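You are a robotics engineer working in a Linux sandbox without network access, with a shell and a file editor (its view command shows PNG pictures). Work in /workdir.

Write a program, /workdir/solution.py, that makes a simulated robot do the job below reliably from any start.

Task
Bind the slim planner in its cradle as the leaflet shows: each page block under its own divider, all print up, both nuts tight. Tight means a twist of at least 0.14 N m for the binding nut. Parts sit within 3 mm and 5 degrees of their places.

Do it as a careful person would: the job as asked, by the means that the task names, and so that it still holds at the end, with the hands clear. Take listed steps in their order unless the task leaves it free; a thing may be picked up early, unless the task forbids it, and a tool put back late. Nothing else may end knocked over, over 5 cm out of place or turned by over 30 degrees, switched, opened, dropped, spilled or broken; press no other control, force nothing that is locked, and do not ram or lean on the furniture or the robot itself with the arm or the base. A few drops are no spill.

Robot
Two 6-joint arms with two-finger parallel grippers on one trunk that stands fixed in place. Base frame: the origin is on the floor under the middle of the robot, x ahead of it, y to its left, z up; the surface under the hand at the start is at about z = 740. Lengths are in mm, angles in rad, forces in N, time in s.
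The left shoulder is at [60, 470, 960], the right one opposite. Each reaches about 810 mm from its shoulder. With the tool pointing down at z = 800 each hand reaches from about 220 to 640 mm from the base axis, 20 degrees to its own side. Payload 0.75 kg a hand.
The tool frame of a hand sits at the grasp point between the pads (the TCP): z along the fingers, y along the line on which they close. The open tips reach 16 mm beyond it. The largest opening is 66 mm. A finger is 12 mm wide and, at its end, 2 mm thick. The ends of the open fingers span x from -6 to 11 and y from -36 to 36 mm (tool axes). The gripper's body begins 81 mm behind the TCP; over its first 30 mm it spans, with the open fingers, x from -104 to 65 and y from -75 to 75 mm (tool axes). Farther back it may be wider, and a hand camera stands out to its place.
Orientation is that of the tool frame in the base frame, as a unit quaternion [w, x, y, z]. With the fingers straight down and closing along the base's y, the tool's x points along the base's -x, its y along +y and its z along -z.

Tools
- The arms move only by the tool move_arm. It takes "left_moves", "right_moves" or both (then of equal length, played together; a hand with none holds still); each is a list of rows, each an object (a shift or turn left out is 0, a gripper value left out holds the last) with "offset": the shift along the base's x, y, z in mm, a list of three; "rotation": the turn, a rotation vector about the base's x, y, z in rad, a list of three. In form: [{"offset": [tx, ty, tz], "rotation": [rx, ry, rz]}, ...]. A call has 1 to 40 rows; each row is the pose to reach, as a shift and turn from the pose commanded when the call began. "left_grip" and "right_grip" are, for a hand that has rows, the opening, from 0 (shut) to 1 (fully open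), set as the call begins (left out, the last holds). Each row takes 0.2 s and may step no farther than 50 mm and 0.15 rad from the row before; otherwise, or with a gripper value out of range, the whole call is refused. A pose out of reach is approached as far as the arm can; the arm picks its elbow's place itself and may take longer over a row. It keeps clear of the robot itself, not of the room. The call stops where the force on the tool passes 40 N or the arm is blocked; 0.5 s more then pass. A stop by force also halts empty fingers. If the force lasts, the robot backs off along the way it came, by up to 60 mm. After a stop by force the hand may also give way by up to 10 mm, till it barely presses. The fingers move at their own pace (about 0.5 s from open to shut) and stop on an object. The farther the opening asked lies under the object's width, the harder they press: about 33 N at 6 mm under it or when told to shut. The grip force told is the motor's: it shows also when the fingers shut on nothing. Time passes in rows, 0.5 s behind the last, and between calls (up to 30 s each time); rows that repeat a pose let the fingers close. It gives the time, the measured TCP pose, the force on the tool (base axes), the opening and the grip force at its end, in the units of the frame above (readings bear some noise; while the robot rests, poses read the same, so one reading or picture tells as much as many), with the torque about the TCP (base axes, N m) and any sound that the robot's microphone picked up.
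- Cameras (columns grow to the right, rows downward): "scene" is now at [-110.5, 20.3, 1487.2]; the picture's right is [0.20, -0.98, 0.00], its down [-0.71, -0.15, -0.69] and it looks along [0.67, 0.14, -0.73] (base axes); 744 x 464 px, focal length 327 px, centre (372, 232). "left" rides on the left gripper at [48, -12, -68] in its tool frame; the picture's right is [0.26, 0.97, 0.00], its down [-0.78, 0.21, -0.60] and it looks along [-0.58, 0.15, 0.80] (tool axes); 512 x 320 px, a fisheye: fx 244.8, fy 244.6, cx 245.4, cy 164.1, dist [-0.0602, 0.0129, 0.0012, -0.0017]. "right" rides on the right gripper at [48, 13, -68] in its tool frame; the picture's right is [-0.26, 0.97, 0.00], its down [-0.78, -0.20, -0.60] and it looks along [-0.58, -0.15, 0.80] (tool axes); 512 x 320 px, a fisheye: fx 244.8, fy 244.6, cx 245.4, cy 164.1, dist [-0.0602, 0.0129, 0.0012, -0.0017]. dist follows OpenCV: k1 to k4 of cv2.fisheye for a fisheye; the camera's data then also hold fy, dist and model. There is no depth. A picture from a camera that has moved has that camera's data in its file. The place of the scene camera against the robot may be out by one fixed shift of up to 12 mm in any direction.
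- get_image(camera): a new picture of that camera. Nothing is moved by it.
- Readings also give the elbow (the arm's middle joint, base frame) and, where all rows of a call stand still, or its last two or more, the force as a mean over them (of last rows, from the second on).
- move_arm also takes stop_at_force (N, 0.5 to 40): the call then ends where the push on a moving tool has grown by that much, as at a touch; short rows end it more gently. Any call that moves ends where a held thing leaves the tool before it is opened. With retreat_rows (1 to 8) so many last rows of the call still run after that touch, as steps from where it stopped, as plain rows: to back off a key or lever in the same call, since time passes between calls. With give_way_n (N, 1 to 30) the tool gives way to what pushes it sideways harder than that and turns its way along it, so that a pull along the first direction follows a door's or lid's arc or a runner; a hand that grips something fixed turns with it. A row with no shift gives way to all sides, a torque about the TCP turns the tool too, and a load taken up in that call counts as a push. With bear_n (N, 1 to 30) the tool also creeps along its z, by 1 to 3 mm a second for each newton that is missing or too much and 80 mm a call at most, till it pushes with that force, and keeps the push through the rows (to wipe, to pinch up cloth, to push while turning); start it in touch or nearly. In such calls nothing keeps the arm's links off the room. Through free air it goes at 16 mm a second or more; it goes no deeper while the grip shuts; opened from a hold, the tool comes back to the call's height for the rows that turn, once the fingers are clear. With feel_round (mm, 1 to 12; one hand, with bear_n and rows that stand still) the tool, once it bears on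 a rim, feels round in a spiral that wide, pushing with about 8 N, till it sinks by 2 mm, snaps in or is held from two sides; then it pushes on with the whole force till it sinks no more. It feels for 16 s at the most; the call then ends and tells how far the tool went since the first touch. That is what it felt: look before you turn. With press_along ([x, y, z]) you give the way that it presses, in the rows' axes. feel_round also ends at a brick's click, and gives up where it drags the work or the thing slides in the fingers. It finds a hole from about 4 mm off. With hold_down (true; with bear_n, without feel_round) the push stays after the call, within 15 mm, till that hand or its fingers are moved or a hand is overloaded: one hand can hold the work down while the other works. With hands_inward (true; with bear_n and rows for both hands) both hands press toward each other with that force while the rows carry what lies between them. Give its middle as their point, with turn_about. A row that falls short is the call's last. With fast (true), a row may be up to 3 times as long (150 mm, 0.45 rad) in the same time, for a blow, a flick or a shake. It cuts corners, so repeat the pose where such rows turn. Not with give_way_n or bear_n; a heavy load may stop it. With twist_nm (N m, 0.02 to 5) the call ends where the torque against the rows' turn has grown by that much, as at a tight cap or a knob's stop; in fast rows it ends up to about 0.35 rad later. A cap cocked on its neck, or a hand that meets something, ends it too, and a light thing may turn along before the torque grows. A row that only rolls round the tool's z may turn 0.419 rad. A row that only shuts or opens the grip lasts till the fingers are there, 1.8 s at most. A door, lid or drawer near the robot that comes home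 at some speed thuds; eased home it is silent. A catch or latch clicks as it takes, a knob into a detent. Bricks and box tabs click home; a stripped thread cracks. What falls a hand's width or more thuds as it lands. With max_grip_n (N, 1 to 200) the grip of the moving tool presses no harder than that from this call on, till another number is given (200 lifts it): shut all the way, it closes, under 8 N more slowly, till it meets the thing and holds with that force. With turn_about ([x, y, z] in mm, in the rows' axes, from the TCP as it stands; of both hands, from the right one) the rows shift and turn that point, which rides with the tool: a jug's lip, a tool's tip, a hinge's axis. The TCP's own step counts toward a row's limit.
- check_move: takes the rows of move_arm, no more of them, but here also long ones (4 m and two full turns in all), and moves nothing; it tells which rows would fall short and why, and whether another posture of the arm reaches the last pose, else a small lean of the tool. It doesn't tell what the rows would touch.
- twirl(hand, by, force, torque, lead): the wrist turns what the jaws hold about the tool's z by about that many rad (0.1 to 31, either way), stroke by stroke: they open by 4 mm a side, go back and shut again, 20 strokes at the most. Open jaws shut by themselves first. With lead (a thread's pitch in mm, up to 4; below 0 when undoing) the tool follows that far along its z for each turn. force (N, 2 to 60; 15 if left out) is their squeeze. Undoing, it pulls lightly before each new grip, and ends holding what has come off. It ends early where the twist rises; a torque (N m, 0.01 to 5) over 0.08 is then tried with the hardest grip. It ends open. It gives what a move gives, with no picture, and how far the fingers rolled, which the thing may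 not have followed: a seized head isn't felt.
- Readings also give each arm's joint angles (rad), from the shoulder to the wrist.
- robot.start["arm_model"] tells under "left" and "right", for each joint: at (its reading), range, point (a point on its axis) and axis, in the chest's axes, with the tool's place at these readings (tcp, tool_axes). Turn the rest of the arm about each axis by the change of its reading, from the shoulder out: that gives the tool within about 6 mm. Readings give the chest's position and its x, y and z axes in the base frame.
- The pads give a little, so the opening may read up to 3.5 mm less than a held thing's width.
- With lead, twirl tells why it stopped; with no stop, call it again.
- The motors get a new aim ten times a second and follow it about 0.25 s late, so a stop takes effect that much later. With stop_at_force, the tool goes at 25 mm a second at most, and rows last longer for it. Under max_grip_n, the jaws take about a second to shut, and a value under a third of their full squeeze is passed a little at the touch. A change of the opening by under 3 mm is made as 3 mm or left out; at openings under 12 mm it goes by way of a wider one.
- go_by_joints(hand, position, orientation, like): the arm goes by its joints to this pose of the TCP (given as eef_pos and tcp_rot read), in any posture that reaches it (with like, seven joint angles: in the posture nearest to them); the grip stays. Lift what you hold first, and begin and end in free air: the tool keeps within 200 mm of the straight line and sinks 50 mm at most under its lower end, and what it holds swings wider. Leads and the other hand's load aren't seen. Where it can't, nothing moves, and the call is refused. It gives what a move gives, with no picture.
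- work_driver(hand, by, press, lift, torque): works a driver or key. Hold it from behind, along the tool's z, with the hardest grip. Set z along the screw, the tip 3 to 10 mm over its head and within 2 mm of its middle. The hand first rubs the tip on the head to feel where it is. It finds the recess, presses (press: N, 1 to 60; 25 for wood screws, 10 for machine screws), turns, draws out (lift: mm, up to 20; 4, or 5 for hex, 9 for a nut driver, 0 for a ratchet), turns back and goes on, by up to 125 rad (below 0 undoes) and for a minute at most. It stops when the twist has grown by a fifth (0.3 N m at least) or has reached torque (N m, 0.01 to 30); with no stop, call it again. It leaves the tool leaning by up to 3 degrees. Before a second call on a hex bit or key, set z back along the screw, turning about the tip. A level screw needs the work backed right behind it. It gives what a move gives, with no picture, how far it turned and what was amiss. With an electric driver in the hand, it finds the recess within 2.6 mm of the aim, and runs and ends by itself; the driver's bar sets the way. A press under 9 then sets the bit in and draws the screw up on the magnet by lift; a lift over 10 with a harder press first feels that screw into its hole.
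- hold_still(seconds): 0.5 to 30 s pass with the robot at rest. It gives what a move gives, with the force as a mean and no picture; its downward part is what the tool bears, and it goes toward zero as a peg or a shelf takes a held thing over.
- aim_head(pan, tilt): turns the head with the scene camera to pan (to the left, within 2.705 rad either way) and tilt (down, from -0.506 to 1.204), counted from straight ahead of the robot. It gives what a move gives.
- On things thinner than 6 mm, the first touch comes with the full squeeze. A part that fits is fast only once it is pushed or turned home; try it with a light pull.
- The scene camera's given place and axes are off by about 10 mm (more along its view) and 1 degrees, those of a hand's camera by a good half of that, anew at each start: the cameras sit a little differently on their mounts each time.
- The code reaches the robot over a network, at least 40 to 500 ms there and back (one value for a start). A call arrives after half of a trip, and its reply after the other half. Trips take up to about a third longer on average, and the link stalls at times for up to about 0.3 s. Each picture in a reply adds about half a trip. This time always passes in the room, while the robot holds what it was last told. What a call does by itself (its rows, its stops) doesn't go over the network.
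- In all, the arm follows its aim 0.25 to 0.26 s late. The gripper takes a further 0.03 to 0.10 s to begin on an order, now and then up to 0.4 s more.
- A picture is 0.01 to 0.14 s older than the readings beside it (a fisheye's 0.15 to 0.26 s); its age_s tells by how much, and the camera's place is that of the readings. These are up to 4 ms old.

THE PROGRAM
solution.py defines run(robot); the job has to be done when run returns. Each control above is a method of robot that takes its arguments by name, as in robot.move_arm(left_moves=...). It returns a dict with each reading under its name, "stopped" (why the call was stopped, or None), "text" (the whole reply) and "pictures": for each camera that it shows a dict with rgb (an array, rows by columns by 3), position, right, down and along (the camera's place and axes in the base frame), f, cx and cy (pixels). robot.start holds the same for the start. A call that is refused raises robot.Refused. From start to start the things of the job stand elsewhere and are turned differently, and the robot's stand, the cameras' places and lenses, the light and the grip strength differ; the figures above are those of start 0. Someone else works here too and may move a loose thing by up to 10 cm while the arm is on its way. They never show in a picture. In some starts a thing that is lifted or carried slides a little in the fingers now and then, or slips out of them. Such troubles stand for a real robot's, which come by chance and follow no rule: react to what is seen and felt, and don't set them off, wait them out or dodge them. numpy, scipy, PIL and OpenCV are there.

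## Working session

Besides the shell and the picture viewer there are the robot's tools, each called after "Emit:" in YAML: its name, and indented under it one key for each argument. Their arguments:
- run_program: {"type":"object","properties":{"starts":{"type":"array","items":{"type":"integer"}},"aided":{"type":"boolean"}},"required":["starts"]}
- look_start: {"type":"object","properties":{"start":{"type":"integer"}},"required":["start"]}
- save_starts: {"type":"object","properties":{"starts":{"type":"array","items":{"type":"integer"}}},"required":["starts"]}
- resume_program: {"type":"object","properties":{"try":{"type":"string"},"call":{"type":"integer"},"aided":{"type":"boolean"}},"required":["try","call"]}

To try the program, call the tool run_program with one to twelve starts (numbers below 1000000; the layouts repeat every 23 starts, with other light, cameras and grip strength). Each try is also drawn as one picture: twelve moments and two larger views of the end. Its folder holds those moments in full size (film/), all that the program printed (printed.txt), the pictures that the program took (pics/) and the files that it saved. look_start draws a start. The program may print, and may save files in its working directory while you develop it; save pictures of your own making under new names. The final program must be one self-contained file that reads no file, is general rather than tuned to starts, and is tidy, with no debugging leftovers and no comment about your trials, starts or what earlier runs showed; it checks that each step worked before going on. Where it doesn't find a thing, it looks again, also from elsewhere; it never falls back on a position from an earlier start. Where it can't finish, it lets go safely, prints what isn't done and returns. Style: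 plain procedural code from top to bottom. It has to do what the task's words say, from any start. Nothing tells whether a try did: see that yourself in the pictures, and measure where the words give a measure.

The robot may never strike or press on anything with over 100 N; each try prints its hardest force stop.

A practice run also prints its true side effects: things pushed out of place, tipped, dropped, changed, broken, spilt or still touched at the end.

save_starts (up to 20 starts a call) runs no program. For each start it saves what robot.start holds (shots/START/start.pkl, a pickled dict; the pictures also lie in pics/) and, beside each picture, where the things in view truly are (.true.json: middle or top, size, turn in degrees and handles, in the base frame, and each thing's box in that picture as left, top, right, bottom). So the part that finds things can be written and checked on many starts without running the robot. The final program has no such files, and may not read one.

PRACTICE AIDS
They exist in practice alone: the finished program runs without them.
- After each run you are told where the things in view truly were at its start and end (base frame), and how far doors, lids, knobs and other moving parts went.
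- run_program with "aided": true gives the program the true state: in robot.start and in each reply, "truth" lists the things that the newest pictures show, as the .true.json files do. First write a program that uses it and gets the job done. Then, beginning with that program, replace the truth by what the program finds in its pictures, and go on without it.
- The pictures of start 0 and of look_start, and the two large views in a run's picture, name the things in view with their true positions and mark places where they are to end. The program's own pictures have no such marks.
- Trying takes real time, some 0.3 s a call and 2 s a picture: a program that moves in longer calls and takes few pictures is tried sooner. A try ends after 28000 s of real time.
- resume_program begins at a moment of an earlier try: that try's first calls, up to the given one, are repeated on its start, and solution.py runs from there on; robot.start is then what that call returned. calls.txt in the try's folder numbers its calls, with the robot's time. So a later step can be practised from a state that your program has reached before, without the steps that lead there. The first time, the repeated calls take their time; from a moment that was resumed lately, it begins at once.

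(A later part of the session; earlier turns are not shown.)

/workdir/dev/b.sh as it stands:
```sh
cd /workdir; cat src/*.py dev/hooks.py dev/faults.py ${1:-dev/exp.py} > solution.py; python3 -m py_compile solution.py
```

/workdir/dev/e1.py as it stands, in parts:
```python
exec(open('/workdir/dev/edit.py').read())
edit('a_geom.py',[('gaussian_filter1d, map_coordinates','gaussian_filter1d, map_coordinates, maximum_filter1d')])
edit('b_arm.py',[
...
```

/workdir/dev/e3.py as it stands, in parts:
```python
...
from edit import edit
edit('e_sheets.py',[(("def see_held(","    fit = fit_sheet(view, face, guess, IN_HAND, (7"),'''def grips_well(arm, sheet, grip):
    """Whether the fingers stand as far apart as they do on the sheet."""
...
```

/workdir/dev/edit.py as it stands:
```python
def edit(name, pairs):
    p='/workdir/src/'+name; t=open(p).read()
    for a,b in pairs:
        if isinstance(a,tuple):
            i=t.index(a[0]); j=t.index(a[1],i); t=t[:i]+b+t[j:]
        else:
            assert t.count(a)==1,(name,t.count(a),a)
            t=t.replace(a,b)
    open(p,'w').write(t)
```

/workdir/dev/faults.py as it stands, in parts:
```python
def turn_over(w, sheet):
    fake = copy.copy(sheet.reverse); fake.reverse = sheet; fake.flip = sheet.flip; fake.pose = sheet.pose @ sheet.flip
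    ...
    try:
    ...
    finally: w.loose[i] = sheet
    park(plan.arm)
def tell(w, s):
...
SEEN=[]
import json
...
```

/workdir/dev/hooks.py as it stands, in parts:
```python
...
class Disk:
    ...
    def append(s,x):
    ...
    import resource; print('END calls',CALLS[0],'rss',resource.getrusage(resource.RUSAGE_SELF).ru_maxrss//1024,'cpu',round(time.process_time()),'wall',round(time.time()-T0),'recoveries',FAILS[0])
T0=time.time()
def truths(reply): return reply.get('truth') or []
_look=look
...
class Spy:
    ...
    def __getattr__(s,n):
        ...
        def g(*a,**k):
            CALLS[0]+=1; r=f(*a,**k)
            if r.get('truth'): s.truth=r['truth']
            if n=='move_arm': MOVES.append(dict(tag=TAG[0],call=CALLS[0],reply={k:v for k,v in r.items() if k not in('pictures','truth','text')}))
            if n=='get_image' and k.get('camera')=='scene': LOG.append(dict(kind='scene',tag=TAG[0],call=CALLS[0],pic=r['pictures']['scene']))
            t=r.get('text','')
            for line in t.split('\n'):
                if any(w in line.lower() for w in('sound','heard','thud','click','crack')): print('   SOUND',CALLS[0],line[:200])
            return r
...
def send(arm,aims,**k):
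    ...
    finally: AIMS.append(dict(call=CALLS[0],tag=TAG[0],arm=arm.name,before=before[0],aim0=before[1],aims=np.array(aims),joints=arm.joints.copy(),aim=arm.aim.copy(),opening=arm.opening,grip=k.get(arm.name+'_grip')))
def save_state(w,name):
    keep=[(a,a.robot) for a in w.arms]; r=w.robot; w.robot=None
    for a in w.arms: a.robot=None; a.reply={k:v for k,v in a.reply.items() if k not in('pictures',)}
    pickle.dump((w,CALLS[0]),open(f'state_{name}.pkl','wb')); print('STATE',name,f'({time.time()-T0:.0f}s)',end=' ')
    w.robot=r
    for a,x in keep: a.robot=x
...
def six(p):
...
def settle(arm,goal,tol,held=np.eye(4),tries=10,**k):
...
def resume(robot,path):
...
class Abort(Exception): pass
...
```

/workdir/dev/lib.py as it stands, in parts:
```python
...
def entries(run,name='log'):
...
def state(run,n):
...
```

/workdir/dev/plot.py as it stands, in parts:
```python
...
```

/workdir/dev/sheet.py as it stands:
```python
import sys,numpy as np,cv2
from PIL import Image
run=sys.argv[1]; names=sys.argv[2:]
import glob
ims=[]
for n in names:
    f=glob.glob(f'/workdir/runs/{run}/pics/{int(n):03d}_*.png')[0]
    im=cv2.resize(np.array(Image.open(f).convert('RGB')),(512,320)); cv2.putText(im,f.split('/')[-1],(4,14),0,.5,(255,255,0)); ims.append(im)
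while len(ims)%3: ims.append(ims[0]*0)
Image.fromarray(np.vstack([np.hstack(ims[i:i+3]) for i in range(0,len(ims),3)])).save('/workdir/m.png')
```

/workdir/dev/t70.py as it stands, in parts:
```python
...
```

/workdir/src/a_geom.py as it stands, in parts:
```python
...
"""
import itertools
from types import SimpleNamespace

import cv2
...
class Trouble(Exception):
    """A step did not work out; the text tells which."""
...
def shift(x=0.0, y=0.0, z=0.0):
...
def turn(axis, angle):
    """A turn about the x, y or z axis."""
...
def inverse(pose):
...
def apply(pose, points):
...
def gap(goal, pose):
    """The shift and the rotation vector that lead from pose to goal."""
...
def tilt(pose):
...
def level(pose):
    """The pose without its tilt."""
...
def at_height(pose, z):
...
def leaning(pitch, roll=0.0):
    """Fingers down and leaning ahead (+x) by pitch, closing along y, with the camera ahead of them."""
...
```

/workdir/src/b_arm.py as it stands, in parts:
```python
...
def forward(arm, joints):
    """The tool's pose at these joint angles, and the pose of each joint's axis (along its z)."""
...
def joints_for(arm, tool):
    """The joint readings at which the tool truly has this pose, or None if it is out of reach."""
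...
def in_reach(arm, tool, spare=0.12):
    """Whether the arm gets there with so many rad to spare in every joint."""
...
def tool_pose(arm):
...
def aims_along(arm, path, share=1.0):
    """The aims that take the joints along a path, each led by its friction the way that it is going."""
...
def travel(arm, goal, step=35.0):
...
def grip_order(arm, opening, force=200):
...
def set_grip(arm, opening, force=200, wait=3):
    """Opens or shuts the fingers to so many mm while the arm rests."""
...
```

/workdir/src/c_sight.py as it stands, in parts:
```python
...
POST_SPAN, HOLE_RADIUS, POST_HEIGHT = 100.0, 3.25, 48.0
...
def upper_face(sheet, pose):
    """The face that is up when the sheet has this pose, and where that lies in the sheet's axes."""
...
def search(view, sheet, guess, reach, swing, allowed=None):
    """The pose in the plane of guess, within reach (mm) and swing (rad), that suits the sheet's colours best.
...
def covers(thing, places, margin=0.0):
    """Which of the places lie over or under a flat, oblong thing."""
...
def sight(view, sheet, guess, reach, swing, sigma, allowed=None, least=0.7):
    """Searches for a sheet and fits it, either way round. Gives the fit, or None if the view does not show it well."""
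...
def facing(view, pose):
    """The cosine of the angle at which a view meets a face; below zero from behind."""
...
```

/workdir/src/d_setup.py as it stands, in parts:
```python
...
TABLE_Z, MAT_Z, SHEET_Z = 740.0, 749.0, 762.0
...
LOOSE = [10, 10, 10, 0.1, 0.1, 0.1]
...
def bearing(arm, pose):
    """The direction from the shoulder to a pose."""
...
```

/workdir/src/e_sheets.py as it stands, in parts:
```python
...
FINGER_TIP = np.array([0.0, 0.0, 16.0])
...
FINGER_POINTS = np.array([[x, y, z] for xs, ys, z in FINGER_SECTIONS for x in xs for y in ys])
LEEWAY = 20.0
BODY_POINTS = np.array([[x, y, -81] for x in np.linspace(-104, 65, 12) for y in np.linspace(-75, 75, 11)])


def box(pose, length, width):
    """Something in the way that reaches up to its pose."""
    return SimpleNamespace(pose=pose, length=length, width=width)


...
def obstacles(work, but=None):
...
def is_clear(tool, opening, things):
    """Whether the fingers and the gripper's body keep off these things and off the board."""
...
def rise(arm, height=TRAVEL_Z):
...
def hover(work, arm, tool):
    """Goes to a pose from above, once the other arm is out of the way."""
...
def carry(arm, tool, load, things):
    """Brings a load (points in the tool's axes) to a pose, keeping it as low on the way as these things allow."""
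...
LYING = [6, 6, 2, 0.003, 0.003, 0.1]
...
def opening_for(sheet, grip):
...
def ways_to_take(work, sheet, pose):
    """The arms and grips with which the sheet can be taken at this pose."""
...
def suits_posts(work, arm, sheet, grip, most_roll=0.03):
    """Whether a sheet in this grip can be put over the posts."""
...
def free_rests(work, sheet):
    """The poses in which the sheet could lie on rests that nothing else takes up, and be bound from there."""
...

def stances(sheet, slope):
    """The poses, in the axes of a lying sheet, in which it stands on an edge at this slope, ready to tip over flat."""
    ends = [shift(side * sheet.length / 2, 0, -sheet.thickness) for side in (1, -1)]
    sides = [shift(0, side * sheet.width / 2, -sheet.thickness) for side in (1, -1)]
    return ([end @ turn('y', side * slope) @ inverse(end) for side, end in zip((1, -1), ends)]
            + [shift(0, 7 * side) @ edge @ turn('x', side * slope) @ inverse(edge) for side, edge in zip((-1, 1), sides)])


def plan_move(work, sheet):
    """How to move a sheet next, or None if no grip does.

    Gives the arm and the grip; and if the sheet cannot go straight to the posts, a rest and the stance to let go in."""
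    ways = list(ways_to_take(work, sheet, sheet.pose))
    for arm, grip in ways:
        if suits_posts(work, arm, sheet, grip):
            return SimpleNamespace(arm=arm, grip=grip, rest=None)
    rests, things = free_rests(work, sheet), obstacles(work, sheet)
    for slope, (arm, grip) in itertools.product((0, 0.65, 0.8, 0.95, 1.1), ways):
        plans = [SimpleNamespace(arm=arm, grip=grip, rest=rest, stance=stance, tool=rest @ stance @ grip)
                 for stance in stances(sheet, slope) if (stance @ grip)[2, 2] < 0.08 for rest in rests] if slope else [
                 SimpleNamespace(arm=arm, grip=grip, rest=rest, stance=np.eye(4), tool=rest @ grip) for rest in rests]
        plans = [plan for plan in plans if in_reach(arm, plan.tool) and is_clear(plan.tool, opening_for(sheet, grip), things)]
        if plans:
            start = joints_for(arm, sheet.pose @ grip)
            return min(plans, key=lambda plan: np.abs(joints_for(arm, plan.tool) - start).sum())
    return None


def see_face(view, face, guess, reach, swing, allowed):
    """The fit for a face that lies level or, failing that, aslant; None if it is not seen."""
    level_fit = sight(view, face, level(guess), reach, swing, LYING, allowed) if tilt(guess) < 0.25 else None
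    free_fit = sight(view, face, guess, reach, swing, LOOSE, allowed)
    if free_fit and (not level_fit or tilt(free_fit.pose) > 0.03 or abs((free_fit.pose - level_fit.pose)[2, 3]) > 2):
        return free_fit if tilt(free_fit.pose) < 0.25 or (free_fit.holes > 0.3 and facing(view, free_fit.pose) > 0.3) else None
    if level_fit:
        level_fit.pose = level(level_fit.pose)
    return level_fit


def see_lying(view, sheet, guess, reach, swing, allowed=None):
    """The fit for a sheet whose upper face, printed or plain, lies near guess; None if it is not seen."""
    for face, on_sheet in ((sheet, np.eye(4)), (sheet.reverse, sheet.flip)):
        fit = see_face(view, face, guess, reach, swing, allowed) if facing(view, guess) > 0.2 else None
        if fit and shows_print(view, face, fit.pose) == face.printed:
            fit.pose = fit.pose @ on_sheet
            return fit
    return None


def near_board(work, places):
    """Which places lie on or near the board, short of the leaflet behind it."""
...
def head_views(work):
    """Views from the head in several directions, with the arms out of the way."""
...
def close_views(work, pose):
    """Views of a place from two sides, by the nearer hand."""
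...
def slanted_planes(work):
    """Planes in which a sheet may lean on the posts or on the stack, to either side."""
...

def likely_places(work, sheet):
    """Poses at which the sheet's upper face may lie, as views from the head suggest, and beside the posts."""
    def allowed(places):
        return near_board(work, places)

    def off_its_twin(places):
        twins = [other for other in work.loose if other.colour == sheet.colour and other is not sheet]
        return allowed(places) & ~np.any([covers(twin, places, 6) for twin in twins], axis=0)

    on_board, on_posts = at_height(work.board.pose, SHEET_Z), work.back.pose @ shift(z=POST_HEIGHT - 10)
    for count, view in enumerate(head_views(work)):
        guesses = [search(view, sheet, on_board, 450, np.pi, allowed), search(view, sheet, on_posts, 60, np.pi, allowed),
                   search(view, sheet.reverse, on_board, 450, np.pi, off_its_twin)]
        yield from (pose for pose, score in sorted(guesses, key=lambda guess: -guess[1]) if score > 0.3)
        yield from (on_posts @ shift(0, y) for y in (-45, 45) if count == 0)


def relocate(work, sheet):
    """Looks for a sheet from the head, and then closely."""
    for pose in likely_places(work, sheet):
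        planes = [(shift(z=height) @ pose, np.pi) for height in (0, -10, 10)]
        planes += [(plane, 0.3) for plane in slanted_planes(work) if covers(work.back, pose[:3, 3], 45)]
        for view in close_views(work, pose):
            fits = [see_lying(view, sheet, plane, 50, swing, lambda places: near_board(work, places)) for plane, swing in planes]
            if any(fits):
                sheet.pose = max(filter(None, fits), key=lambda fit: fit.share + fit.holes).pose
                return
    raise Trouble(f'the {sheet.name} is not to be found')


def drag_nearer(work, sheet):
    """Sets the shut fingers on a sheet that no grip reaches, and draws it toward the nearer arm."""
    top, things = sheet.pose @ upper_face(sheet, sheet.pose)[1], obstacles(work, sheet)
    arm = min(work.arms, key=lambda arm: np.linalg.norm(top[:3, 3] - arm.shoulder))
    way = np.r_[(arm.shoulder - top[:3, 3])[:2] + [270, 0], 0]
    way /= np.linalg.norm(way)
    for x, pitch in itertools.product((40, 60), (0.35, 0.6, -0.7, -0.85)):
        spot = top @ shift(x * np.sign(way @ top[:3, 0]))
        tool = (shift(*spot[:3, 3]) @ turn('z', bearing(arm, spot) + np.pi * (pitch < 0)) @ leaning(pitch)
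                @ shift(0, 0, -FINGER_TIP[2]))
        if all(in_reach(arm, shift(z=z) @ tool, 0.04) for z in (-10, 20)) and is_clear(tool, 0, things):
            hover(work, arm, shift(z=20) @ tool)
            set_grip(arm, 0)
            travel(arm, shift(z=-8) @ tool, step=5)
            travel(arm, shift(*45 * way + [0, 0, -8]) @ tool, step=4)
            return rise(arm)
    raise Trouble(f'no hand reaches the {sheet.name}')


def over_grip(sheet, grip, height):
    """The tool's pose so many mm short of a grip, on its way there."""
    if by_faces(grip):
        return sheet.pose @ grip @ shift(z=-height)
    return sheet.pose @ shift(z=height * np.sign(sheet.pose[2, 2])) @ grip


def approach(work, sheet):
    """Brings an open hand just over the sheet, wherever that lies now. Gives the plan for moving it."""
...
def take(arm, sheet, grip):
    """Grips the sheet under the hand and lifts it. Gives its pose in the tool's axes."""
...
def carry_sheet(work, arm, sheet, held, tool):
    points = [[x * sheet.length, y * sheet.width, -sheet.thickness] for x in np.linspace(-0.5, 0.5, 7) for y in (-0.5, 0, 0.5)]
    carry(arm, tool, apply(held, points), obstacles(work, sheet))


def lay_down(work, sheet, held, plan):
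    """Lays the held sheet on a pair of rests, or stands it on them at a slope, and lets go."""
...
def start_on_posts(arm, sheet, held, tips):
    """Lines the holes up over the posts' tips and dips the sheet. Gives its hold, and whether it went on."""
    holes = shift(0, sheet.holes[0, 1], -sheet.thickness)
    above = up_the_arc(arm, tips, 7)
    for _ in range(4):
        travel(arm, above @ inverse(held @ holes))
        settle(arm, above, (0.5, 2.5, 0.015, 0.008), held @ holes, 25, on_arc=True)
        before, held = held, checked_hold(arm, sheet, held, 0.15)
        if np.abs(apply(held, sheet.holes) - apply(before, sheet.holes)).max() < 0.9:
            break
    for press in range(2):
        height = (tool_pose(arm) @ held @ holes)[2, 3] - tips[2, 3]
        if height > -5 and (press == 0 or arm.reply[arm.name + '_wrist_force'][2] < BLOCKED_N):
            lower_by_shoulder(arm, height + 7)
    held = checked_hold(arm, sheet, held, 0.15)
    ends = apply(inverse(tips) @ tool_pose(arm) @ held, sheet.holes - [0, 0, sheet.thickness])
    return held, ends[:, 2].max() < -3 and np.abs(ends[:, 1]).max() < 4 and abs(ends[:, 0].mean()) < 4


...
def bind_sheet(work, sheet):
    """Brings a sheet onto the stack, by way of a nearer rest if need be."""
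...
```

```bash
cd /workdir && cat > dev/e4.py <<'E'
import sys; sys.path.insert(0,'dev')
from edit import edit
edit('e_sheets.py',[
("LEEWAY = 20.0\n",""),
("def box(pose","LEEWAY = 20.0\n\n\ndef box(pose"),
("75, 11)])\n\n\nLEEWAY","75, 11)])\nLEEWAY"),
(("def stances(","def see_lying("),'''def stances(sheet, slope):
    """The poses, in the axes of a lying sheet, in which it stands on an edge at this slope, ready to tip over flat."""
    if slope == 0:
        return [np.eye(4)]
    poses = []
    for side in (1, -1):
        end, edge = shift(side * sheet.length / 2, 0, -sheet.thickness), shift(0, side * sheet.width / 2, -sheet.thickness)
        poses.append(end @ turn('y', side * slope) @ inverse(end))
        poses.append(shift(0, -7 * side) @ edge @ turn('x', -side * slope) @ inverse(edge))
    return poses


def plan_move(work, sheet):
    """How to move a sheet next, or None if no grip does.

    Gives the arm and the grip; and if the sheet cannot go straight to the posts, a rest and the stance to let go in.
    This is also how a sheet that lies print down is turned over."""
    ways = list(ways_to_take(work, sheet, sheet.pose))
    for arm, grip in ways:
        if suits_posts(work, arm, sheet, grip):
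            return SimpleNamespace(arm=arm, grip=grip, rest=None)
    straight, things = free_rests(work, sheet), obstacles(work, sheet)
    for skew, slope in itertools.product((0, 0.3, -0.3), (0, 0.65, 0.8, 0.95, 1.1)):
        rests, poses = [rest @ turn('z', skew) for rest in straight], stances(sheet, slope)
        for arm, grip in ways:
            plans = [SimpleNamespace(arm=arm, grip=grip, rest=rest, stance=stance, tool=rest @ stance @ grip)
                     for stance in poses if (stance @ grip)[2, 2] < 0.08 for rest in rests]
            plans = [plan for plan in plans
                     if in_reach(arm, plan.tool) and is_clear(plan.tool, opening_for(sheet, grip), things)]
            if plans:
                start = joints_for(arm, sheet.pose @ grip)
                return min(plans, key=lambda plan: np.abs(joints_for(arm, plan.tool) - start).sum())
    return None


def see_face(view, face, guess, reach, swing, allowed):
    """The fit for a face that lies level or, failing that, aslant; None if it is not seen."""
    flat = sight(view, face, level(guess), reach, swing, LYING, allowed) if tilt(guess) < 0.25 else None
    free = sight(view, face, guess, reach, swing, LOOSE, allowed)
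    if free and (not flat or tilt(free.pose) > 0.03 or abs((free.pose - flat.pose)[2, 3]) > 2):
        return free if tilt(free.pose) < 0.25 or min(free.holes, facing(view, free.pose)) > 0.3 else None
    if flat:
        flat.pose = level(flat.pose)
    return flat


'''),
(("def likely_places(","def drag_nearer("),'''def likely_places(work, sheet):
    """Poses at which the sheet's upper face may lie, as views from the head suggest, and beside the posts."""
    twins = [other for other in work.loose if other.colour == sheet.colour and other is not sheet]
    on_board, on_posts = at_height(work.board.pose, SHEET_Z), work.back.pose @ shift(z=POST_HEIGHT - 10)

    def allowed(places):
        return near_board(work, places) & ~np.any([covers(twin, places, 6) for twin in twins], axis=0)

    for count, view in enumerate(head_views(work)):
        guesses = [search(view, sheet, on_board, 450, np.pi, partial(near_board, work)),
                   search(view, sheet.reverse, on_board, 450, np.pi, allowed), search(view, sheet, on_posts, 60, np.pi)]
        yield from (pose for pose, score in sorted(guesses, key=lambda guess: -guess[1]) if score > 0.3)
        yield from (on_posts @ shift(0, y) for y in (-45, 45) if count == 0)


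def relocate(work, sheet):
    """Looks for a sheet from the head, and then closely."""
    for pose in likely_places(work, sheet):
        planes = [(shift(z=height) @ pose, np.pi) for height in (0, -10, 10)]
        planes += [(plane, 0.3) for plane in slanted_planes(work) if covers(work.back, pose[:3, 3], 45)]
        for view in close_views(work, pose):
            fits = [see_lying(view, sheet, plane, 50, swing, partial(near_board, work)) for plane, swing in planes]
            if any(fits):
                sheet.pose = max(filter(None, fits), key=lambda fit: fit.share + fit.holes).pose
                return
    raise Trouble(f'the {sheet.name} is not to be found')


'''),
("""    points = [[x * sheet.length, y * sheet.width, -sheet.thickness] for x in np.linspace(-0.5, 0.5, 7) for y in (-0.5, 0, 0.5)]
    carry(arm, tool, apply(held, points), obstacles(work, sheet))""","""    shares = np.array([[x, y, -1] for x in np.linspace(-0.5, 0.5, 7) for y in (-0.5, 0, 0.5)])
    carry(arm, tool, apply(held, shares * [sheet.length, sheet.width, sheet.thickness]), obstacles(work, sheet))"""),
("""        end, edge = shift(side * sheet.length / 2, 0, -sheet.thickness), shift(0, side * sheet.width / 2, -sheet.thickness)
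""","""        end = shift(side * sheet.length / 2, 0, -sheet.thickness)
        edge = shift(0, side * sheet.width / 2, -sheet.thickness)
"""),
])
edit('a_geom.py',[("import itertools\n","import itertools\nfrom functools import partial\n")])
E
python3 dev/e4.py; python3 dev/t70.py | cut -c1-200 | grep -A3 -E "^(pink divider|yellow block)|^\["; grep -v DEBUG src/*.py -h | awk 'length>120' 
```

```text
pink divider [481. 307. 760.   0.   0.   0.]
  up   left tip [ 6.  0. -6.] faces False posts 0.2s
  flip y left tip [52.  0.  4.] faces False rest [ 481.  307. -162.] stance [-42.   0.  65.   0. -63.   0.] toolz [ 0.95  0.3  -0.11] j [ 0.7  0.6  2.2 -2.   1.3  2.8] 0.4s
  flip x None 0.4s
yellow block [623. 274. 766.   0.   0.  90.]
  up   left tip [ -6.   0. -10.] faces False rest [481. 307.   0.] stance [0. 0. 0. 0. 0. 0.] toolz [-0.5  -0.   -0.87] j [0.3 1.  1.1 0.2 1.6 0.3] 0.4s
  flip y left tip [-34.  -0.   4.] faces False rest [623. 274. -90.] stance [47.  0. 62.  0. 63.  0.] toolz [ 0.07 -0.99 -0.11] j [ 0.   1.1  1.   1.6  1.4 -2. ] 0.5s
  flip x left tip [44.  0.  3.] faces False rest [ 481.  307. -162.] stance [-47.   0.  62.   0. -63.   0.] toolz [ 0.95  0.3  -0.11] j [ 0.7  0.6  2.2 -2.   1.3  2.9] 0.5s
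--
[656.89  67.62 758.56 127.04 127.52   0.  ] None 0.3s
```

```bash
cd /workdir && sed -i 's/itertools.product((0, 0.3, -0.3), (0, 0.65/itertools.product((0, 0.25, -0.25, 0.5, -0.5), (0, 0.65/' src/e_sheets.py && cat > dev/t72.py <<'E'
exec(open('/workdir/dev/lib.py').read())
rng=np.random.default_rng(0)
for st in (130,175,239,310,354,407,448,545,584):
    w=state('040_start20',st); sh=w.loose[0]; base=sh.pose.copy(); row=''; T=0
    for m in (np.eye(4),sh.flip,sh.flip@turn('z',np.pi)):
      for k in range(8):
        sh.pose=shift(*rng.normal(0,10,2)*(k>0))@base@turn('z',rng.normal(0,.15)*(k>0))@m
        t=time.time(); p=plan_move(w,sh); T=max(T,time.time()-t)
        row+= ('-' if any(ways_to_take(w,sh,sh.pose)) else '.') if p is None else 'P' if p.rest is None else 'r'
      row+=' '
    print(f'{sh.name:15}',row,round(T,1))
E
python3 dev/t72.py
```

```text
pink block      PPPPPPPP rrrrrrrr rrrrrrrr  0.7
pink divider    PPPPPPPP rrrrrrrr rrrrrrrr  0.4
yellow block    rrrrrPrr rrrrrrrr rrrrrrrr  0.6
yellow divider  PrPPPPPP rrrrrrrr rrrrrrrr  0.2
green block     PPPPPPPP rrrrrrrr rrrrrrrr  0.9
green divider   PPPPPPPP rrrrrrrr rrrrrrrr  0.3
blue block      rrrr.rr. r.rr.rrr r.rrrrr.  0.5
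blue divider    PPPPPPPP rrrrrrrr rrrrrrrr  0.4
front cover     rPrrPPrr r.rrrr.. rr....rr  0.4
```

```bash
cd /workdir && cat >> dev/faults.py <<'E'
def drag_by(work, sheet, way):
    top, things = sheet.pose @ upper_face(sheet, sheet.pose)[1], obstacles(work, sheet)
    arm = min(work.arms, key=lambda arm: np.linalg.norm(top[:3, 3] - arm.shoulder))
    for x, pitch in itertools.product((40, 60), (0.35, 0.6, -0.7, -0.85)):
        spot = top @ shift(x * np.sign((arm.shoulder-top[:3,3]) @ top[:3, 0]))
        tool = (shift(*spot[:3, 3]) @ turn('z', bearing(arm, spot) + np.pi * (pitch < 0)) @ leaning(pitch) @ shift(0, 0, -FINGER_TIP[2]))
        if all(in_reach(arm, shift(z=z) @ shift(*way)@ tool, 0.04) and in_reach(arm, shift(z=z) @ tool, 0.04) for z in (-10, 20)) and is_clear(tool, 0, things):
            print('drag_by',x,pitch)
            hover(work, arm, shift(z=20) @ tool); set_grip(arm, 0)
            travel(arm, shift(z=-8) @ tool, step=5); print(arm.reply[arm.name+'_wrist_force'],(tool_pose(arm)-tool)[:3,3])
            travel(arm, shift(*np.add(way,[0, 0, -8])) @ tool, step=4); print(arm.reply[arm.name+'_wrist_force'],(tool_pose(arm)-tool)[:3,3])
            return rise(arm)
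    print('drag_by none')
def first(w,name):
    i=[s.name for s in w.loose].index(name); w.loose.insert(0,w.loose.pop(i)); return w.loose[0]
RNG=[np.random.default_rng(0)]; DROPS=[0]; FRACTION=[None]
_carry_sheet=carry_sheet
def carry_sheet(work,arm,sheet,held,tool):
    global follow
    if DROPS[0]<=0: return _carry_sheet(work,arm,sheet,held,tool)
    DROPS[0]-=1; old=follow; path=[]
    follow=lambda a,p: path.extend(p)
    try: _carry_sheet(work,arm,sheet,held,tool)
    finally: follow=old
    aims=aims_along(arm,[arm.joints,*path]); f=FRACTION[0] if FRACTION[0] is not None else RNG[0].uniform(0.1,1); k=max(1,int(f*(len(aims)-1)))
    send(arm,aims[:k]); print(f'  [{CALLS[0]}] DROP {sheet.name} at',six(tool_pose(arm)@held).round())
    try: send(arm,(aims[k:k+2]+[aims[min(k+1,len(aims)-1)]]*3)[:4],**grip_order(arm,66))
    finally: arm.source=None
    raise Trouble('injected drop')
E
cat > dev/exp.py <<'E'
def main(robot):
    w=resume(robot,'/workdir/runs/040_start20/state_130.pkl')
    sh=first(w,'blue block'); tell(w,sh)
    drag_by(w,sh,[30,-10,0]); tell(w,sh)
    bind_sheet(w,sh); tell(w,sh)
    sh=first(w,'front cover'); 
    drag_by(w,sh,[35,15,0]); tell(w,sh)
    relocate(w,sh); print(plan_move(w,sh) is None)
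    drag_nearer(w,sh); tell(w,sh)
    drag_nearer(w,sh); tell(w,sh)
E
sh dev/b.sh
```

```text
(no output)
```

Emit:
resume_program:
  try: "040_start20"
  call: 130
  aided: true

```text
start 20: the program ran to its end; ended at 1954 s after 900 calls; force stops 0; side effects: none; picture: runs/048_start20/film.png
truly, at the start (base frame, mm): page block middle [480.0, -206.0, 760.0], turned -90.0 degrees; tab divider middle [480.0, 300.0, 758.0], turned -90.0 degrees; page block middle [621.0, 270.0, 760.0], turned 0.0 degrees; tab divider middle [480.0, -120.0, 758.0], turned -90.0 degrees; page block middle [480.0, 214.0, 760.0], turned -90.0 degrees; tab divider middle [480.0, -300.0, 758.0], turned -90.0 degrees; page block middle [621.0, 80.0, 760.0], turned 0.0 degrees; tab divider middle [480.0, 120.0, 758.0], turned -90.0 degrees; planner front cover middle [625.0, -110.0, 758.0], turned 0.0 degrees; binding nut middle [648.0, -363.0, 754.0], turned 171.0 degrees; binding nut middle [481.0, -360.0, 754.0], turned -72.0 degrees; planner back cover middle [485.0, 0.0, 788.0], turned -90.0 degrees; binding board middle [525.0, 0.0, 753.0], turned -90.0 degrees
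truly, at the end (base frame, mm): page block middle [480.0, -207.0, 760.0], turned -90.0 degrees; tab divider middle [480.0, 299.0, 758.0], turned -90.0 degrees; page block middle [626.0, 275.0, 760.0], turned -7.0 degrees; tab divider middle [480.0, -121.0, 758.0], turned -90.0 degrees; page block middle [480.0, 213.0, 760.0], turned -90.0 degrees; tab divider middle [480.0, -301.0, 758.0], turned -90.0 degrees; page block middle [656.0, 122.0, 757.0], turned 21.0 degrees; tab divider middle [480.0, 119.0, 758.0], turned -90.0 degrees; planner front cover middle [625.0, -110.0, 758.0], turned 0.0 degrees; binding nut middle [648.0, -363.0, 754.0], turned 171.0 degrees; binding nut middle [481.0, -360.0, 754.0], turned -73.0 degrees; planner leaflet middle [807.0, 44.0, 873.0], turned -88.0 degrees; binding board middle [525.0, 0.0, 753.0], turned -90.0 degrees; planner back cover middle [485.0, 0.0, 788.0], turned -90.0 degrees; caddy middle [335.0, -730.0, 757.0], turned -90.0 degrees; burnisher middle [185.0, -690.0, 752.0], turned -86.0 degrees
.
.
.
.
.
.
  [1030] relocate [659.19 126.68 761.83  12.35   7.66 109.92]
[1030] ABORT the blue block does not come within a grip
END calls 1030 rss 127 cpu 131 wall 1860 recoveries 10
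```

```bash
cd /workdir && cat runs/048_start20/trace.txt | cut -c1-200 | head -30; ls runs/048_start20/pics | grep png | head -30 | tr '\n' ' '
```

```text
TRUE 134 []
drag_by 40 -0.7
[-9.0, 7.4, 12.6] [4.81 0.05 4.18]
[-6.7, 3.6, 6.8] [ 34.63 -11.71   3.29]
TRUE 145 [('page block', [643.0, 67.0, 760.0], -4.0, 15)]
STATE 145 (25s) blue block
  [152] relocate [646.12  71.37 764.67  10.33  11.73  85.84]
  [159] drag_nearer 
  [168] relocate [650.5   73.93 763.67   9.9   10.96  87.19]
  [175] drag_nearer 
  [184] relocate [659.49  73.15 761.49  10.33  10.11  92.6 ]
  [192] drag_nearer 
  [201] relocate [663.11  88.23 760.36  11.71   8.6  107.07]
  [208] drag_nearer 
  [217] relocate [659.73 101.95 761.38  12.65   7.65 114.44]
  [224] drag_nearer 
  [233] relocate [660.42 107.84 761.61  12.65   7.27 114.16]
  [240] drag_nearer 
  [249] relocate [660.46 112.91 761.61  12.61   7.51 113.92]
  [256] drag_nearer 
  [265] relocate [660.78 116.36 761.29  12.49   7.69 113.32]
[265] Trying again: the blue block does not come within a grip.
  [278] relocate [660.88 116.56 761.23  12.46   7.79 113.39]
  [285] drag_nearer 
  [294] relocate [659.65 120.76 761.42  12.48   8.15 111.31]
  [302] drag_nearer 
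  [311] relocate [659.49 122.38 761.88  12.84   8.36 108.94]
  [318] drag_nearer 
  [327] relocate [657.03 127.97 762.07   7.72  10.77 108.79]
[332] Trying again: a place is out of the reach of the left arm.
1004_left.png 1016_scene.png 1021_left.png 1033_scene.png 1038_left.png 1050_scene.png 1055_left.png 1067_scene.png 1072_left.png 154_right.png 158_scene.png 171_scene.png 173_scene.png 178_left.png 191_scene.png 196_left.png 209_scene.png 214_left.png 228_scene.png 233_left.png 245_scene.png 250_left.png 262_scene.png 267_left.png 279_scene.png 284_left.png 296_scene.png 301_left.png 309_scene.png 314_left.png 
```

```bash
cd /workdir && python3 dev/sheet.py 048_start20 178 196 214 233 250 267
```

```text
(no output)
```

View /workdir/m.png

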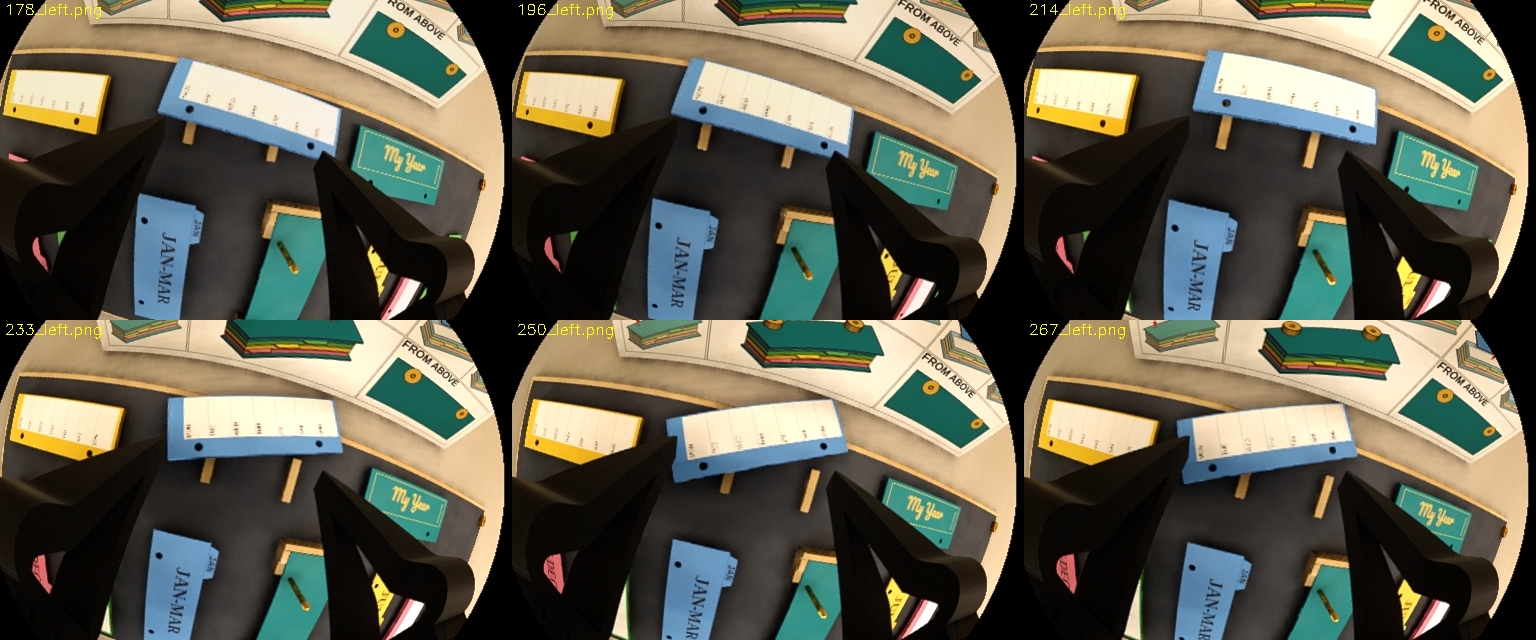

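```bash
cd /workdir && cat > dev/e5.py <<'E'
import sys; sys.path.insert(0,'dev')
from edit import edit
edit('e_sheets.py',[
(("def drag_nearer(","def over_grip("),'''def draw_nearer(work, sheet):
    """Hooks the shut fingers behind a sheet that no grip reaches, and draws its nearer end toward the robot."""
    flat, things = at_height(level(sheet.pose), work.board.pose[2, 3] + 0.5), obstacles(work, sheet)
    arm = min(work.arms, key=lambda arm: np.linalg.norm(flat[:3, 3] - arm.shoulder))
    along, across = np.sign(apply(inverse(flat), arm.shoulder)[:2])
    for x, pitch in itertools.product((56, 66, 44, 20), (0.4, 0.55, 0.7, 0.8)):
        spots = [flat @ shift(x * along, (y - sheet.width / 2) * across) for y in (-15, -3, 9, 21, 33)]
        lean = turn('z', bearing(arm, spots[0]) + np.pi) @ leaning(-pitch) @ shift(-8, 0, -FINGER_TIP[2])
        tools = [shift(*spot[:3, 3]) @ lean for spot in spots]
        if in_reach(arm, shift(z=25) @ tools[0], 0.04) and all(
                in_reach(arm, tool, 0.04) and is_clear(tool, 0, things) for tool in tools[:4]):
            hover(work, arm, shift(z=25) @ tools[0])
            set_grip(arm, 0)
            travel(arm, tools[0], step=6)
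            settle(arm, tools[0], (3, 1.2, 0.04, 0.1), tries=5)
            for tool in itertools.takewhile(lambda tool: is_clear(tool, 0, things), tools[1:]):
                travel(arm, tool, step=4)
                if np.linalg.norm(gap(tool, tool_pose(arm))[:2]) > 7:
                    break
            travel(arm, shift(*(tools[0] - tools[1])[:3, 3] / 2 + [0, 0, 6]) @ tool_pose(arm))
            return rise(arm)
    raise Trouble(f'no hand reaches the {sheet.name}')


'''),("drag_nearer(work, sheet)\n            relocate","draw_nearer(work, sheet)\n            relocate")])
E
python3 dev/e5.py; sed -i 's/drag_nearer/draw_nearer/' dev/hooks.py; cat > dev/t73.py <<'E'
exec(open('/workdir/dev/lib.py').read())
class Done(Exception): pass
def hover(w,a,t): raise Done(f'{a.name} {apply(t,FINGER_TIP).round()} lean {np.pi-tilt(t):.2f} j {joints_for(a,t)}')
w=state('040_start20',130)
for name,poses in (('blue block',[(646,71,764.7,86,.26),(660,116,761,113,.25),(667,70,756,90,0),(657,67,762,90,.2),(650,30,763,80,.1),(660,40,758,70,0)]),('front cover',[(655,-110,755,90,.2),(672,-100,752,90,0),(650,-60,758,100,0.1)])):
    sh=[s for s in w.loose if s.name==name][0]; keep=sh.pose
    for x,y,z,yaw,r in poses:
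        sh.pose=shift(x,y,z)@turn('z',np.radians(yaw))@turn('x',r)
        try: draw_nearer(w,sh)
        except (Done,Trouble) as e: print(name,x,y,yaw,plan_move(w,sh) is not None,e)
    sh.pose=keep
E
python3 dev/t73.py
```

```text
blue block 646 71 86 False left [695. 121. 781.] lean 0.80 j [0.5  1.08 0.89 0.02 0.36 0.04]
blue block 660 116 113 False left [682. 180. 779.] lean 0.55 j [0.43 1.04 0.87 0.02 0.68 0.04]
blue block 667 70 90 False no hand reaches the blue block
blue block 657 67 90 False left [702. 120. 781.] lean 0.80 j [0.5  1.12 0.82 0.02 0.4  0.04]
blue block 650 30 80 False no hand reaches the blue block
blue block 660 40 70 False no hand reaches the blue block
front cover 655 -110 90 False right [ 706. -163.  780.] lean 0.70 j [ 0.45  1.09  0.82 -0.04  0.55 -0.01]
front cover 672 -100 90 False right [ 722. -164.  781.] lean 0.80 j [ 0.44  1.12  0.82 -0.04  0.43 -0.01]
front cover 650 -60 100 False no hand reaches the front cover
```

```bash
cd /workdir && python3 - <<'E'
p='/workdir/dev/hooks.py'; t=open(p).read()
t=t.replace("            CALLS[0]+=1; r=f(*a,**k)\n","            if time.time()-T0>WALL[0]: raise Abort('wall')\n            CALLS[0]+=1; r=f(*a,**k)\n")
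t=t.replace("T0=time.time()\n","T0=time.time(); WALL=[1e9]\n")
t=t.replace("def save_state(w,name):","def save_state(w,name):")
open(p,'w').write(t)
E
cat > dev/exp.py <<'E'
def main(robot):
    WALL[0]=560; MAXFAIL[0]=1
    w=resume(robot,'/workdir/runs/048_start20/state_145.pkl')
    sh=first(w,'blue block'); tell(w,sh)
    p=approach(w,sh); held=take(p.arm,sh,p.grip); lay_down(w,sh,held,p); tell(w,sh)
    sh=first(w,'front cover'); 
    drag_by(w,sh,[35,15,0]); tell(w,sh)
    relocate(w,sh); print(plan_move(w,sh) is None)
    p=approach(w,sh); held=take(p.arm,sh,p.grip); lay_down(w,sh,held,p); tell(w,sh)
E
sh dev/b.sh
```

```text
(no output)
```

Emit:
resume_program:
  try: "048_start20"
  call: 15
  aided: true

```text
start 20: the program ran to its end; ended at 22 s after 1 calls; force stops 0; side effects: none; picture: runs/049_start20/film.png
truly, at the start (base frame, mm): page block middle [480.0, -206.0, 760.0], turned -90.0 degrees; tab divider middle [480.0, 300.0, 758.0], turned -90.0 degrees; page block middle [621.0, 270.0, 760.0], turned 0.0 degrees; tab divider middle [480.0, -120.0, 758.0], turned -90.0 degrees; page block middle [480.0, 214.0, 760.0], turned -90.0 degrees; tab divider middle [480.0, -300.0, 758.0], turned -90.0 degrees; page block middle [621.0, 80.0, 760.0], turned 0.0 degrees; tab divider middle [480.0, 120.0, 758.0], turned -90.0 degrees; planner front cover middle [625.0, -110.0, 758.0], turned 0.0 degrees; binding nut middle [648.0, -363.0, 754.0], turned 171.0 degrees; binding nut middle [481.0, -360.0, 754.0], turned -72.0 degrees; planner back cover middle [485.0, 0.0, 788.0], turned -90.0 degrees; binding board middle [525.0, 0.0, 753.0], turned -90.0 degrees
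truly, at the end (base frame, mm): page block middle [480.0, -206.0, 760.0], turned -90.0 degrees; tab divider middle [480.0, 300.0, 758.0], turned -90.0 degrees; page block middle [621.0, 270.0, 760.0], turned 0.0 degrees; tab divider middle [480.0, -120.0, 758.0], turned -90.0 degrees; page block middle [480.0, 214.0, 760.0], turned -90.0 degrees; tab divider middle [480.0, -300.0, 758.0], turned -90.0 degrees; page block middle [621.0, 80.0, 760.0], turned 0.0 degrees; tab divider middle [480.0, 120.0, 758.0], turned -90.0 degrees; planner front cover middle [625.0, -110.0, 758.0], turned 0.0 degrees; binding nut middle [648.0, -363.0, 754.0], turned 171.0 degrees; binding nut middle [481.0, -360.0, 754.0], turned -72.0 degrees; burnisher middle [185.0, -690.0, 752.0], turned -86.0 degrees; caddy middle [335.0, -730.0, 757.0], turned -90.0 degrees; planner back cover middle [485.0, 0.0, 788.0], turned -90.0 degrees; binding board middle [525.0, 0.0, 753.0], turned -90.0 degrees
    raise Trouble(f"the {arm.name} arm did not get through: {reply['stopped'] or 'out of reach'}")
<run_path>.Trouble: the left arm did not get through: out of reach
END calls 146 rss 82 cpu 0 wall 15 recoveries 0
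```

Emit:
resume_program:
  try: "048_start20"
  call: 145
  aided: true

```text
start 20: the program ran to its end; ended at 481 s after 156 calls; force stops 0; side effects: none; picture: runs/050_start20/film.png
truly, at the start (base frame, mm): page block middle [480.0, -206.0, 760.0], turned -90.0 degrees; tab divider middle [480.0, 300.0, 758.0], turned -90.0 degrees; page block middle [621.0, 270.0, 760.0], turned 0.0 degrees; tab divider middle [480.0, -120.0, 758.0], turned -90.0 degrees; page block middle [480.0, 214.0, 760.0], turned -90.0 degrees; tab divider middle [480.0, -300.0, 758.0], turned -90.0 degrees; page block middle [621.0, 80.0, 760.0], turned 0.0 degrees; tab divider middle [480.0, 120.0, 758.0], turned -90.0 degrees; planner front cover middle [625.0, -110.0, 758.0], turned 0.0 degrees; binding nut middle [648.0, -363.0, 754.0], turned 171.0 degrees; binding nut middle [481.0, -360.0, 754.0], turned -72.0 degrees; planner back cover middle [485.0, 0.0, 788.0], turned -90.0 degrees; binding board middle [525.0, 0.0, 753.0], turned -90.0 degrees
truly, at the end (base frame, mm): page block middle [480.0, -206.0, 760.0], turned -90.0 degrees; tab divider middle [480.0, 300.0, 758.0], turned -90.0 degrees; page block middle [621.0, 270.0, 760.0], turned 0.0 degrees; tab divider middle [480.0, -120.0, 758.0], turned -90.0 degrees; page block middle [480.0, 214.0, 760.0], turned -90.0 degrees; tab divider middle [480.0, -300.0, 758.0], turned -90.0 degrees; page block middle [643.0, 65.0, 760.0], turned -1.0 degrees; tab divider middle [480.0, 120.0, 758.0], turned -90.0 degrees; planner front cover middle [625.0, -110.0, 758.0], turned 0.0 degrees; binding nut middle [648.0, -363.0, 754.0], turned 171.0 degrees; binding nut middle [481.0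, -360.0, 754.0], turned -72.0 degrees; binding board middle [525.0, 0.0, 753.0], turned -90.0 degrees; planner back cover middle [485.0, 0.0, 788.0], turned -90.0 degrees; planner leaflet middle [807.0, 44.0, 873.0], turned -88.0 degrees; caddy middle [335.0, -730.0, 757.0], turned -90.0 degrees; burnisher middle [185.0, -690.0, 752.0], turned -86.0 degrees
    raise Trouble(f'the {sheet.name} does not come within a grip')
<run_path>.Trouble: the blue block does not come within a grip
END calls 301 rss 129 cpu 18 wall 332 recoveries 0
```

```bash
cd /workdir && cat runs/050_start20/trace.txt | cut -c1-200 | head -40
```

```text
TRUE 147 []
  [154] relocate [646.18  71.48 764.57  10.43  11.53  85.88]
  [166] draw_nearer 
  [175] relocate [646.34  71.1  764.57  10.82  11.98  86.33]
  [187] draw_nearer 
  [196] relocate [645.84  70.79 764.62  10.99  12.3   86.82]
  [208] draw_nearer 
  [217] relocate [645.99  70.76 764.74  11.47  12.81  87.29]
  [229] draw_nearer 
  [238] relocate [646.09  70.97 764.73  11.62  12.82  87.45]
  [250] draw_nearer 
  [259] relocate [646.02  70.89 764.62  12.06  13.1   87.76]
  [271] draw_nearer 
  [280] relocate [646.01  70.68 764.44  12.36  13.2   88.08]
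  [292] draw_nearer 
  [301] relocate [646.    69.62 764.42  12.44  13.22  88.47]
Traceback (most recent call last):
  File "solution.py", line 2001, in run
    try: main(robot)
         ~~~~^^^^^^^
  File "solution.py", line 2116, in main
    p=approach(w,sh); held=take(p.arm,sh,p.grip); lay_down(w,sh,held,p); tell(w,sh)
  File "solution.py", line 2011, in g
    try: r=f(*a,**k)
           ~^^^^^^^^
  File "solution.py", line 1343, in approach
    raise Trouble(f'the {sheet.name} does not come within a grip')
<run_path>.Trouble: the blue block does not come within a grip
END calls 301 rss 129 cpu 18 wall 332 recoveries 0
```

```bash
cd /workdir && cat > dev/t74.py <<'E'
exec(open('/workdir/dev/lib.py').read())
run,a,b=sys.argv[1],int(sys.argv[2]),int(sys.argv[3])
w=state('040_start20',130); M={m['call']:m['reply'] for m in entries(run,'moves')}
for e in entries(run,'aims'):
    if a<=e['call']<=b:
        arm=[x for x in w.arms if x.name==e['arm']][0]; P=(8,0,16)
        print(e['call'],len(e['aims']),'aim',apply(forward(arm,e['aim']+arm.zero)[0],P).round(1),'is',apply(forward(arm,e['joints']+arm.zero)[0],P).round(1),M[e['call']][e['arm']+'_wrist_force'])
print(w.board.pose[:3,3])
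E
python3 dev/t74.py 050_start20 155 167
```

```text
155 3 aim [624.7  85.3 908.4] is [621.1  89.  868.8] [-3.0, 2.5, -3.5]
157 29 aim [694.9 124.3 888.8] is [690.  123.8 859.8] [7.0, -4.0, 0.1]
158 5 aim [694.5 122.8 783.7] is [689.  123.7 773.7] [-3.4, 1.1, 2.6]
159 3 aim [695.7 120.  800.5] is [688.7 124.4 772.5] [-6.3, 2.7, -0.9]
160 6 aim [694.7 122.7 758.7] is [689.7 124.4 748.3] [-10.7, 4.8, 4.8]
161 2 aim [700.1 119.4 778.1] is [691.9 123.7 750.6] [-1.3, -0.1, -0.4]
162 6 aim [688.4 118.4 794.8] is [679.8 125.3 756.2] [11.7, -6.9, -4.1]
163 6 aim [676.2 119.  793.5] is [670.1 125.6 759.6] [10.6, -6.1, -2.2]
164 6 aim [664.  119.7 792.1] is [659.4 124.7 762.5] [8.8, -5.2, -2.5]
165 3 aim [669.6 123.5 775.8] is [663.7 124.7 763.7] [-10.0, 5.6, 2.6]
166 5 aim [670.1 120.7 905.4] is [664.8 124.7 863.1] [-2.5, 0.5, -2.9]
[528.08   4.29 749.49]
```

```bash
cd /workdir && cat > dev/e6.py <<'E'
import sys; sys.path.insert(0,'dev')
from edit import edit
edit('e_sheets.py',[
(("def draw_nearer(","def over_grip("),'''def draw_nearer(work, sheet):
    """Hooks the shut fingers behind a sheet that no grip reaches, and draws its nearer end toward the robot."""
    flat, things = at_height(level(sheet.pose), work.board.pose[2, 3] + sheet.thickness / 4), obstacles(work, sheet)
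    arm = min(work.arms, key=lambda arm: np.linalg.norm(flat[:3, 3] - arm.shoulder))
    along, across = np.sign(apply(inverse(flat), arm.shoulder)[:2])
    for x, pitch in itertools.product((56, 66, 44, 20), (0.4, 0.55, 0.7, 0.8)):
        spots = [flat @ shift(x * along, (y - sheet.width / 2) * across) for y in range(-14, 35, 6)]
        lean = turn('z', bearing(arm, spots[0]) + np.pi) @ leaning(-pitch) @ shift(-8, 0, -FINGER_TIP[2])
        tools = [shift(*spot[:3, 3]) @ lean for spot in spots]
        tools = list(itertools.takewhile(lambda tool: in_reach(arm, tool, 0.04) and is_clear(tool, 0, things), tools))
        if len(tools) > 5 and in_reach(arm, shift(z=25) @ tools[0], 0.04):
            hover(work, arm, shift(z=25) @ tools[0])
            set_grip(arm, 0)
            travel(arm, shift(z=4) @ tools[0], step=6)
            for tool in tools:
                settle(arm, tool, (2.5, 1.2, 0.08, 0.2), tries=4)
                if np.linalg.norm(gap(tool, tool_pose(arm))[:2]) > 7:
                    break
            travel(arm, shift(*(tools[0] - tools[1])[:3, 3] + [0, 0, 6]) @ tool_pose(arm))
            return rise(arm)
    raise Trouble(f'no hand reaches the {sheet.name}')


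''')])
E
python3 dev/e6.py; sed -i 's/WALL\[0\]=560/WALL[0]=330/' dev/exp.py; sh dev/b.sh
```

```text
(no output)
```

Emit:
resume_program:
  try: "048_start20"
  call: 145
  aided: true

```text
start 20: the program ran to its end; ended at 368 s after 122 calls; force stops 0; side effects: none; picture: runs/051_start20/film.png
truly, at the start (base frame, mm): page block middle [480.0, -206.0, 760.0], turned -90.0 degrees; tab divider middle [480.0, 300.0, 758.0], turned -90.0 degrees; page block middle [621.0, 270.0, 760.0], turned 0.0 degrees; tab divider middle [480.0, -120.0, 758.0], turned -90.0 degrees; page block middle [480.0, 214.0, 760.0], turned -90.0 degrees; tab divider middle [480.0, -300.0, 758.0], turned -90.0 degrees; page block middle [621.0, 80.0, 760.0], turned 0.0 degrees; tab divider middle [480.0, 120.0, 758.0], turned -90.0 degrees; planner front cover middle [625.0, -110.0, 758.0], turned 0.0 degrees; binding nut middle [648.0, -363.0, 754.0], turned 171.0 degrees; binding nut middle [481.0, -360.0, 754.0], turned -72.0 degrees; planner back cover middle [485.0, 0.0, 788.0], turned -90.0 degrees; binding board middle [525.0, 0.0, 753.0], turned -90.0 degrees
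truly, at the end (base frame, mm): page block middle [480.0, -206.0, 760.0], turned -90.0 degrees; tab divider middle [480.0, 300.0, 758.0], turned -90.0 degrees; page block middle [621.0, 270.0, 760.0], turned 0.0 degrees; tab divider middle [480.0, -120.0, 758.0], turned -90.0 degrees; page block middle [480.0, 214.0, 760.0], turned -90.0 degrees; tab divider middle [480.0, -300.0, 758.0], turned -90.0 degrees; page block middle [626.0, 37.0, 760.0], turned 62.0 degrees; tab divider middle [480.0, 120.0, 758.0], turned -90.0 degrees; planner front cover middle [625.0, -110.0, 758.0], turned 0.0 degrees; binding nut middle [648.0, -363.0, 754.0], turned 171.0 degrees; binding nut middle [481.0, -360.0, 754.0], turned -72.0 degrees; binding board middle [525.0, 0.0, 753.0], turned -90.0 degrees; planner back cover middle [485.0, 0.0, 788.0], turned -90.0 degrees; planner leaflet middle [807.0, 44.0, 873.0], turned -88.0 degrees; caddy middle [335.0, -730.0, 757.0], turned -90.0 degrees; burnisher middle [185.0, -690.0, 752.0], turned -86.0 degrees
    raise Trouble(f'no hand reaches the {sheet.name}')
<run_path>.Trouble: no hand reaches the blue block
END calls 267 rss 127 cpu 10 wall 238 recoveries 0
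```

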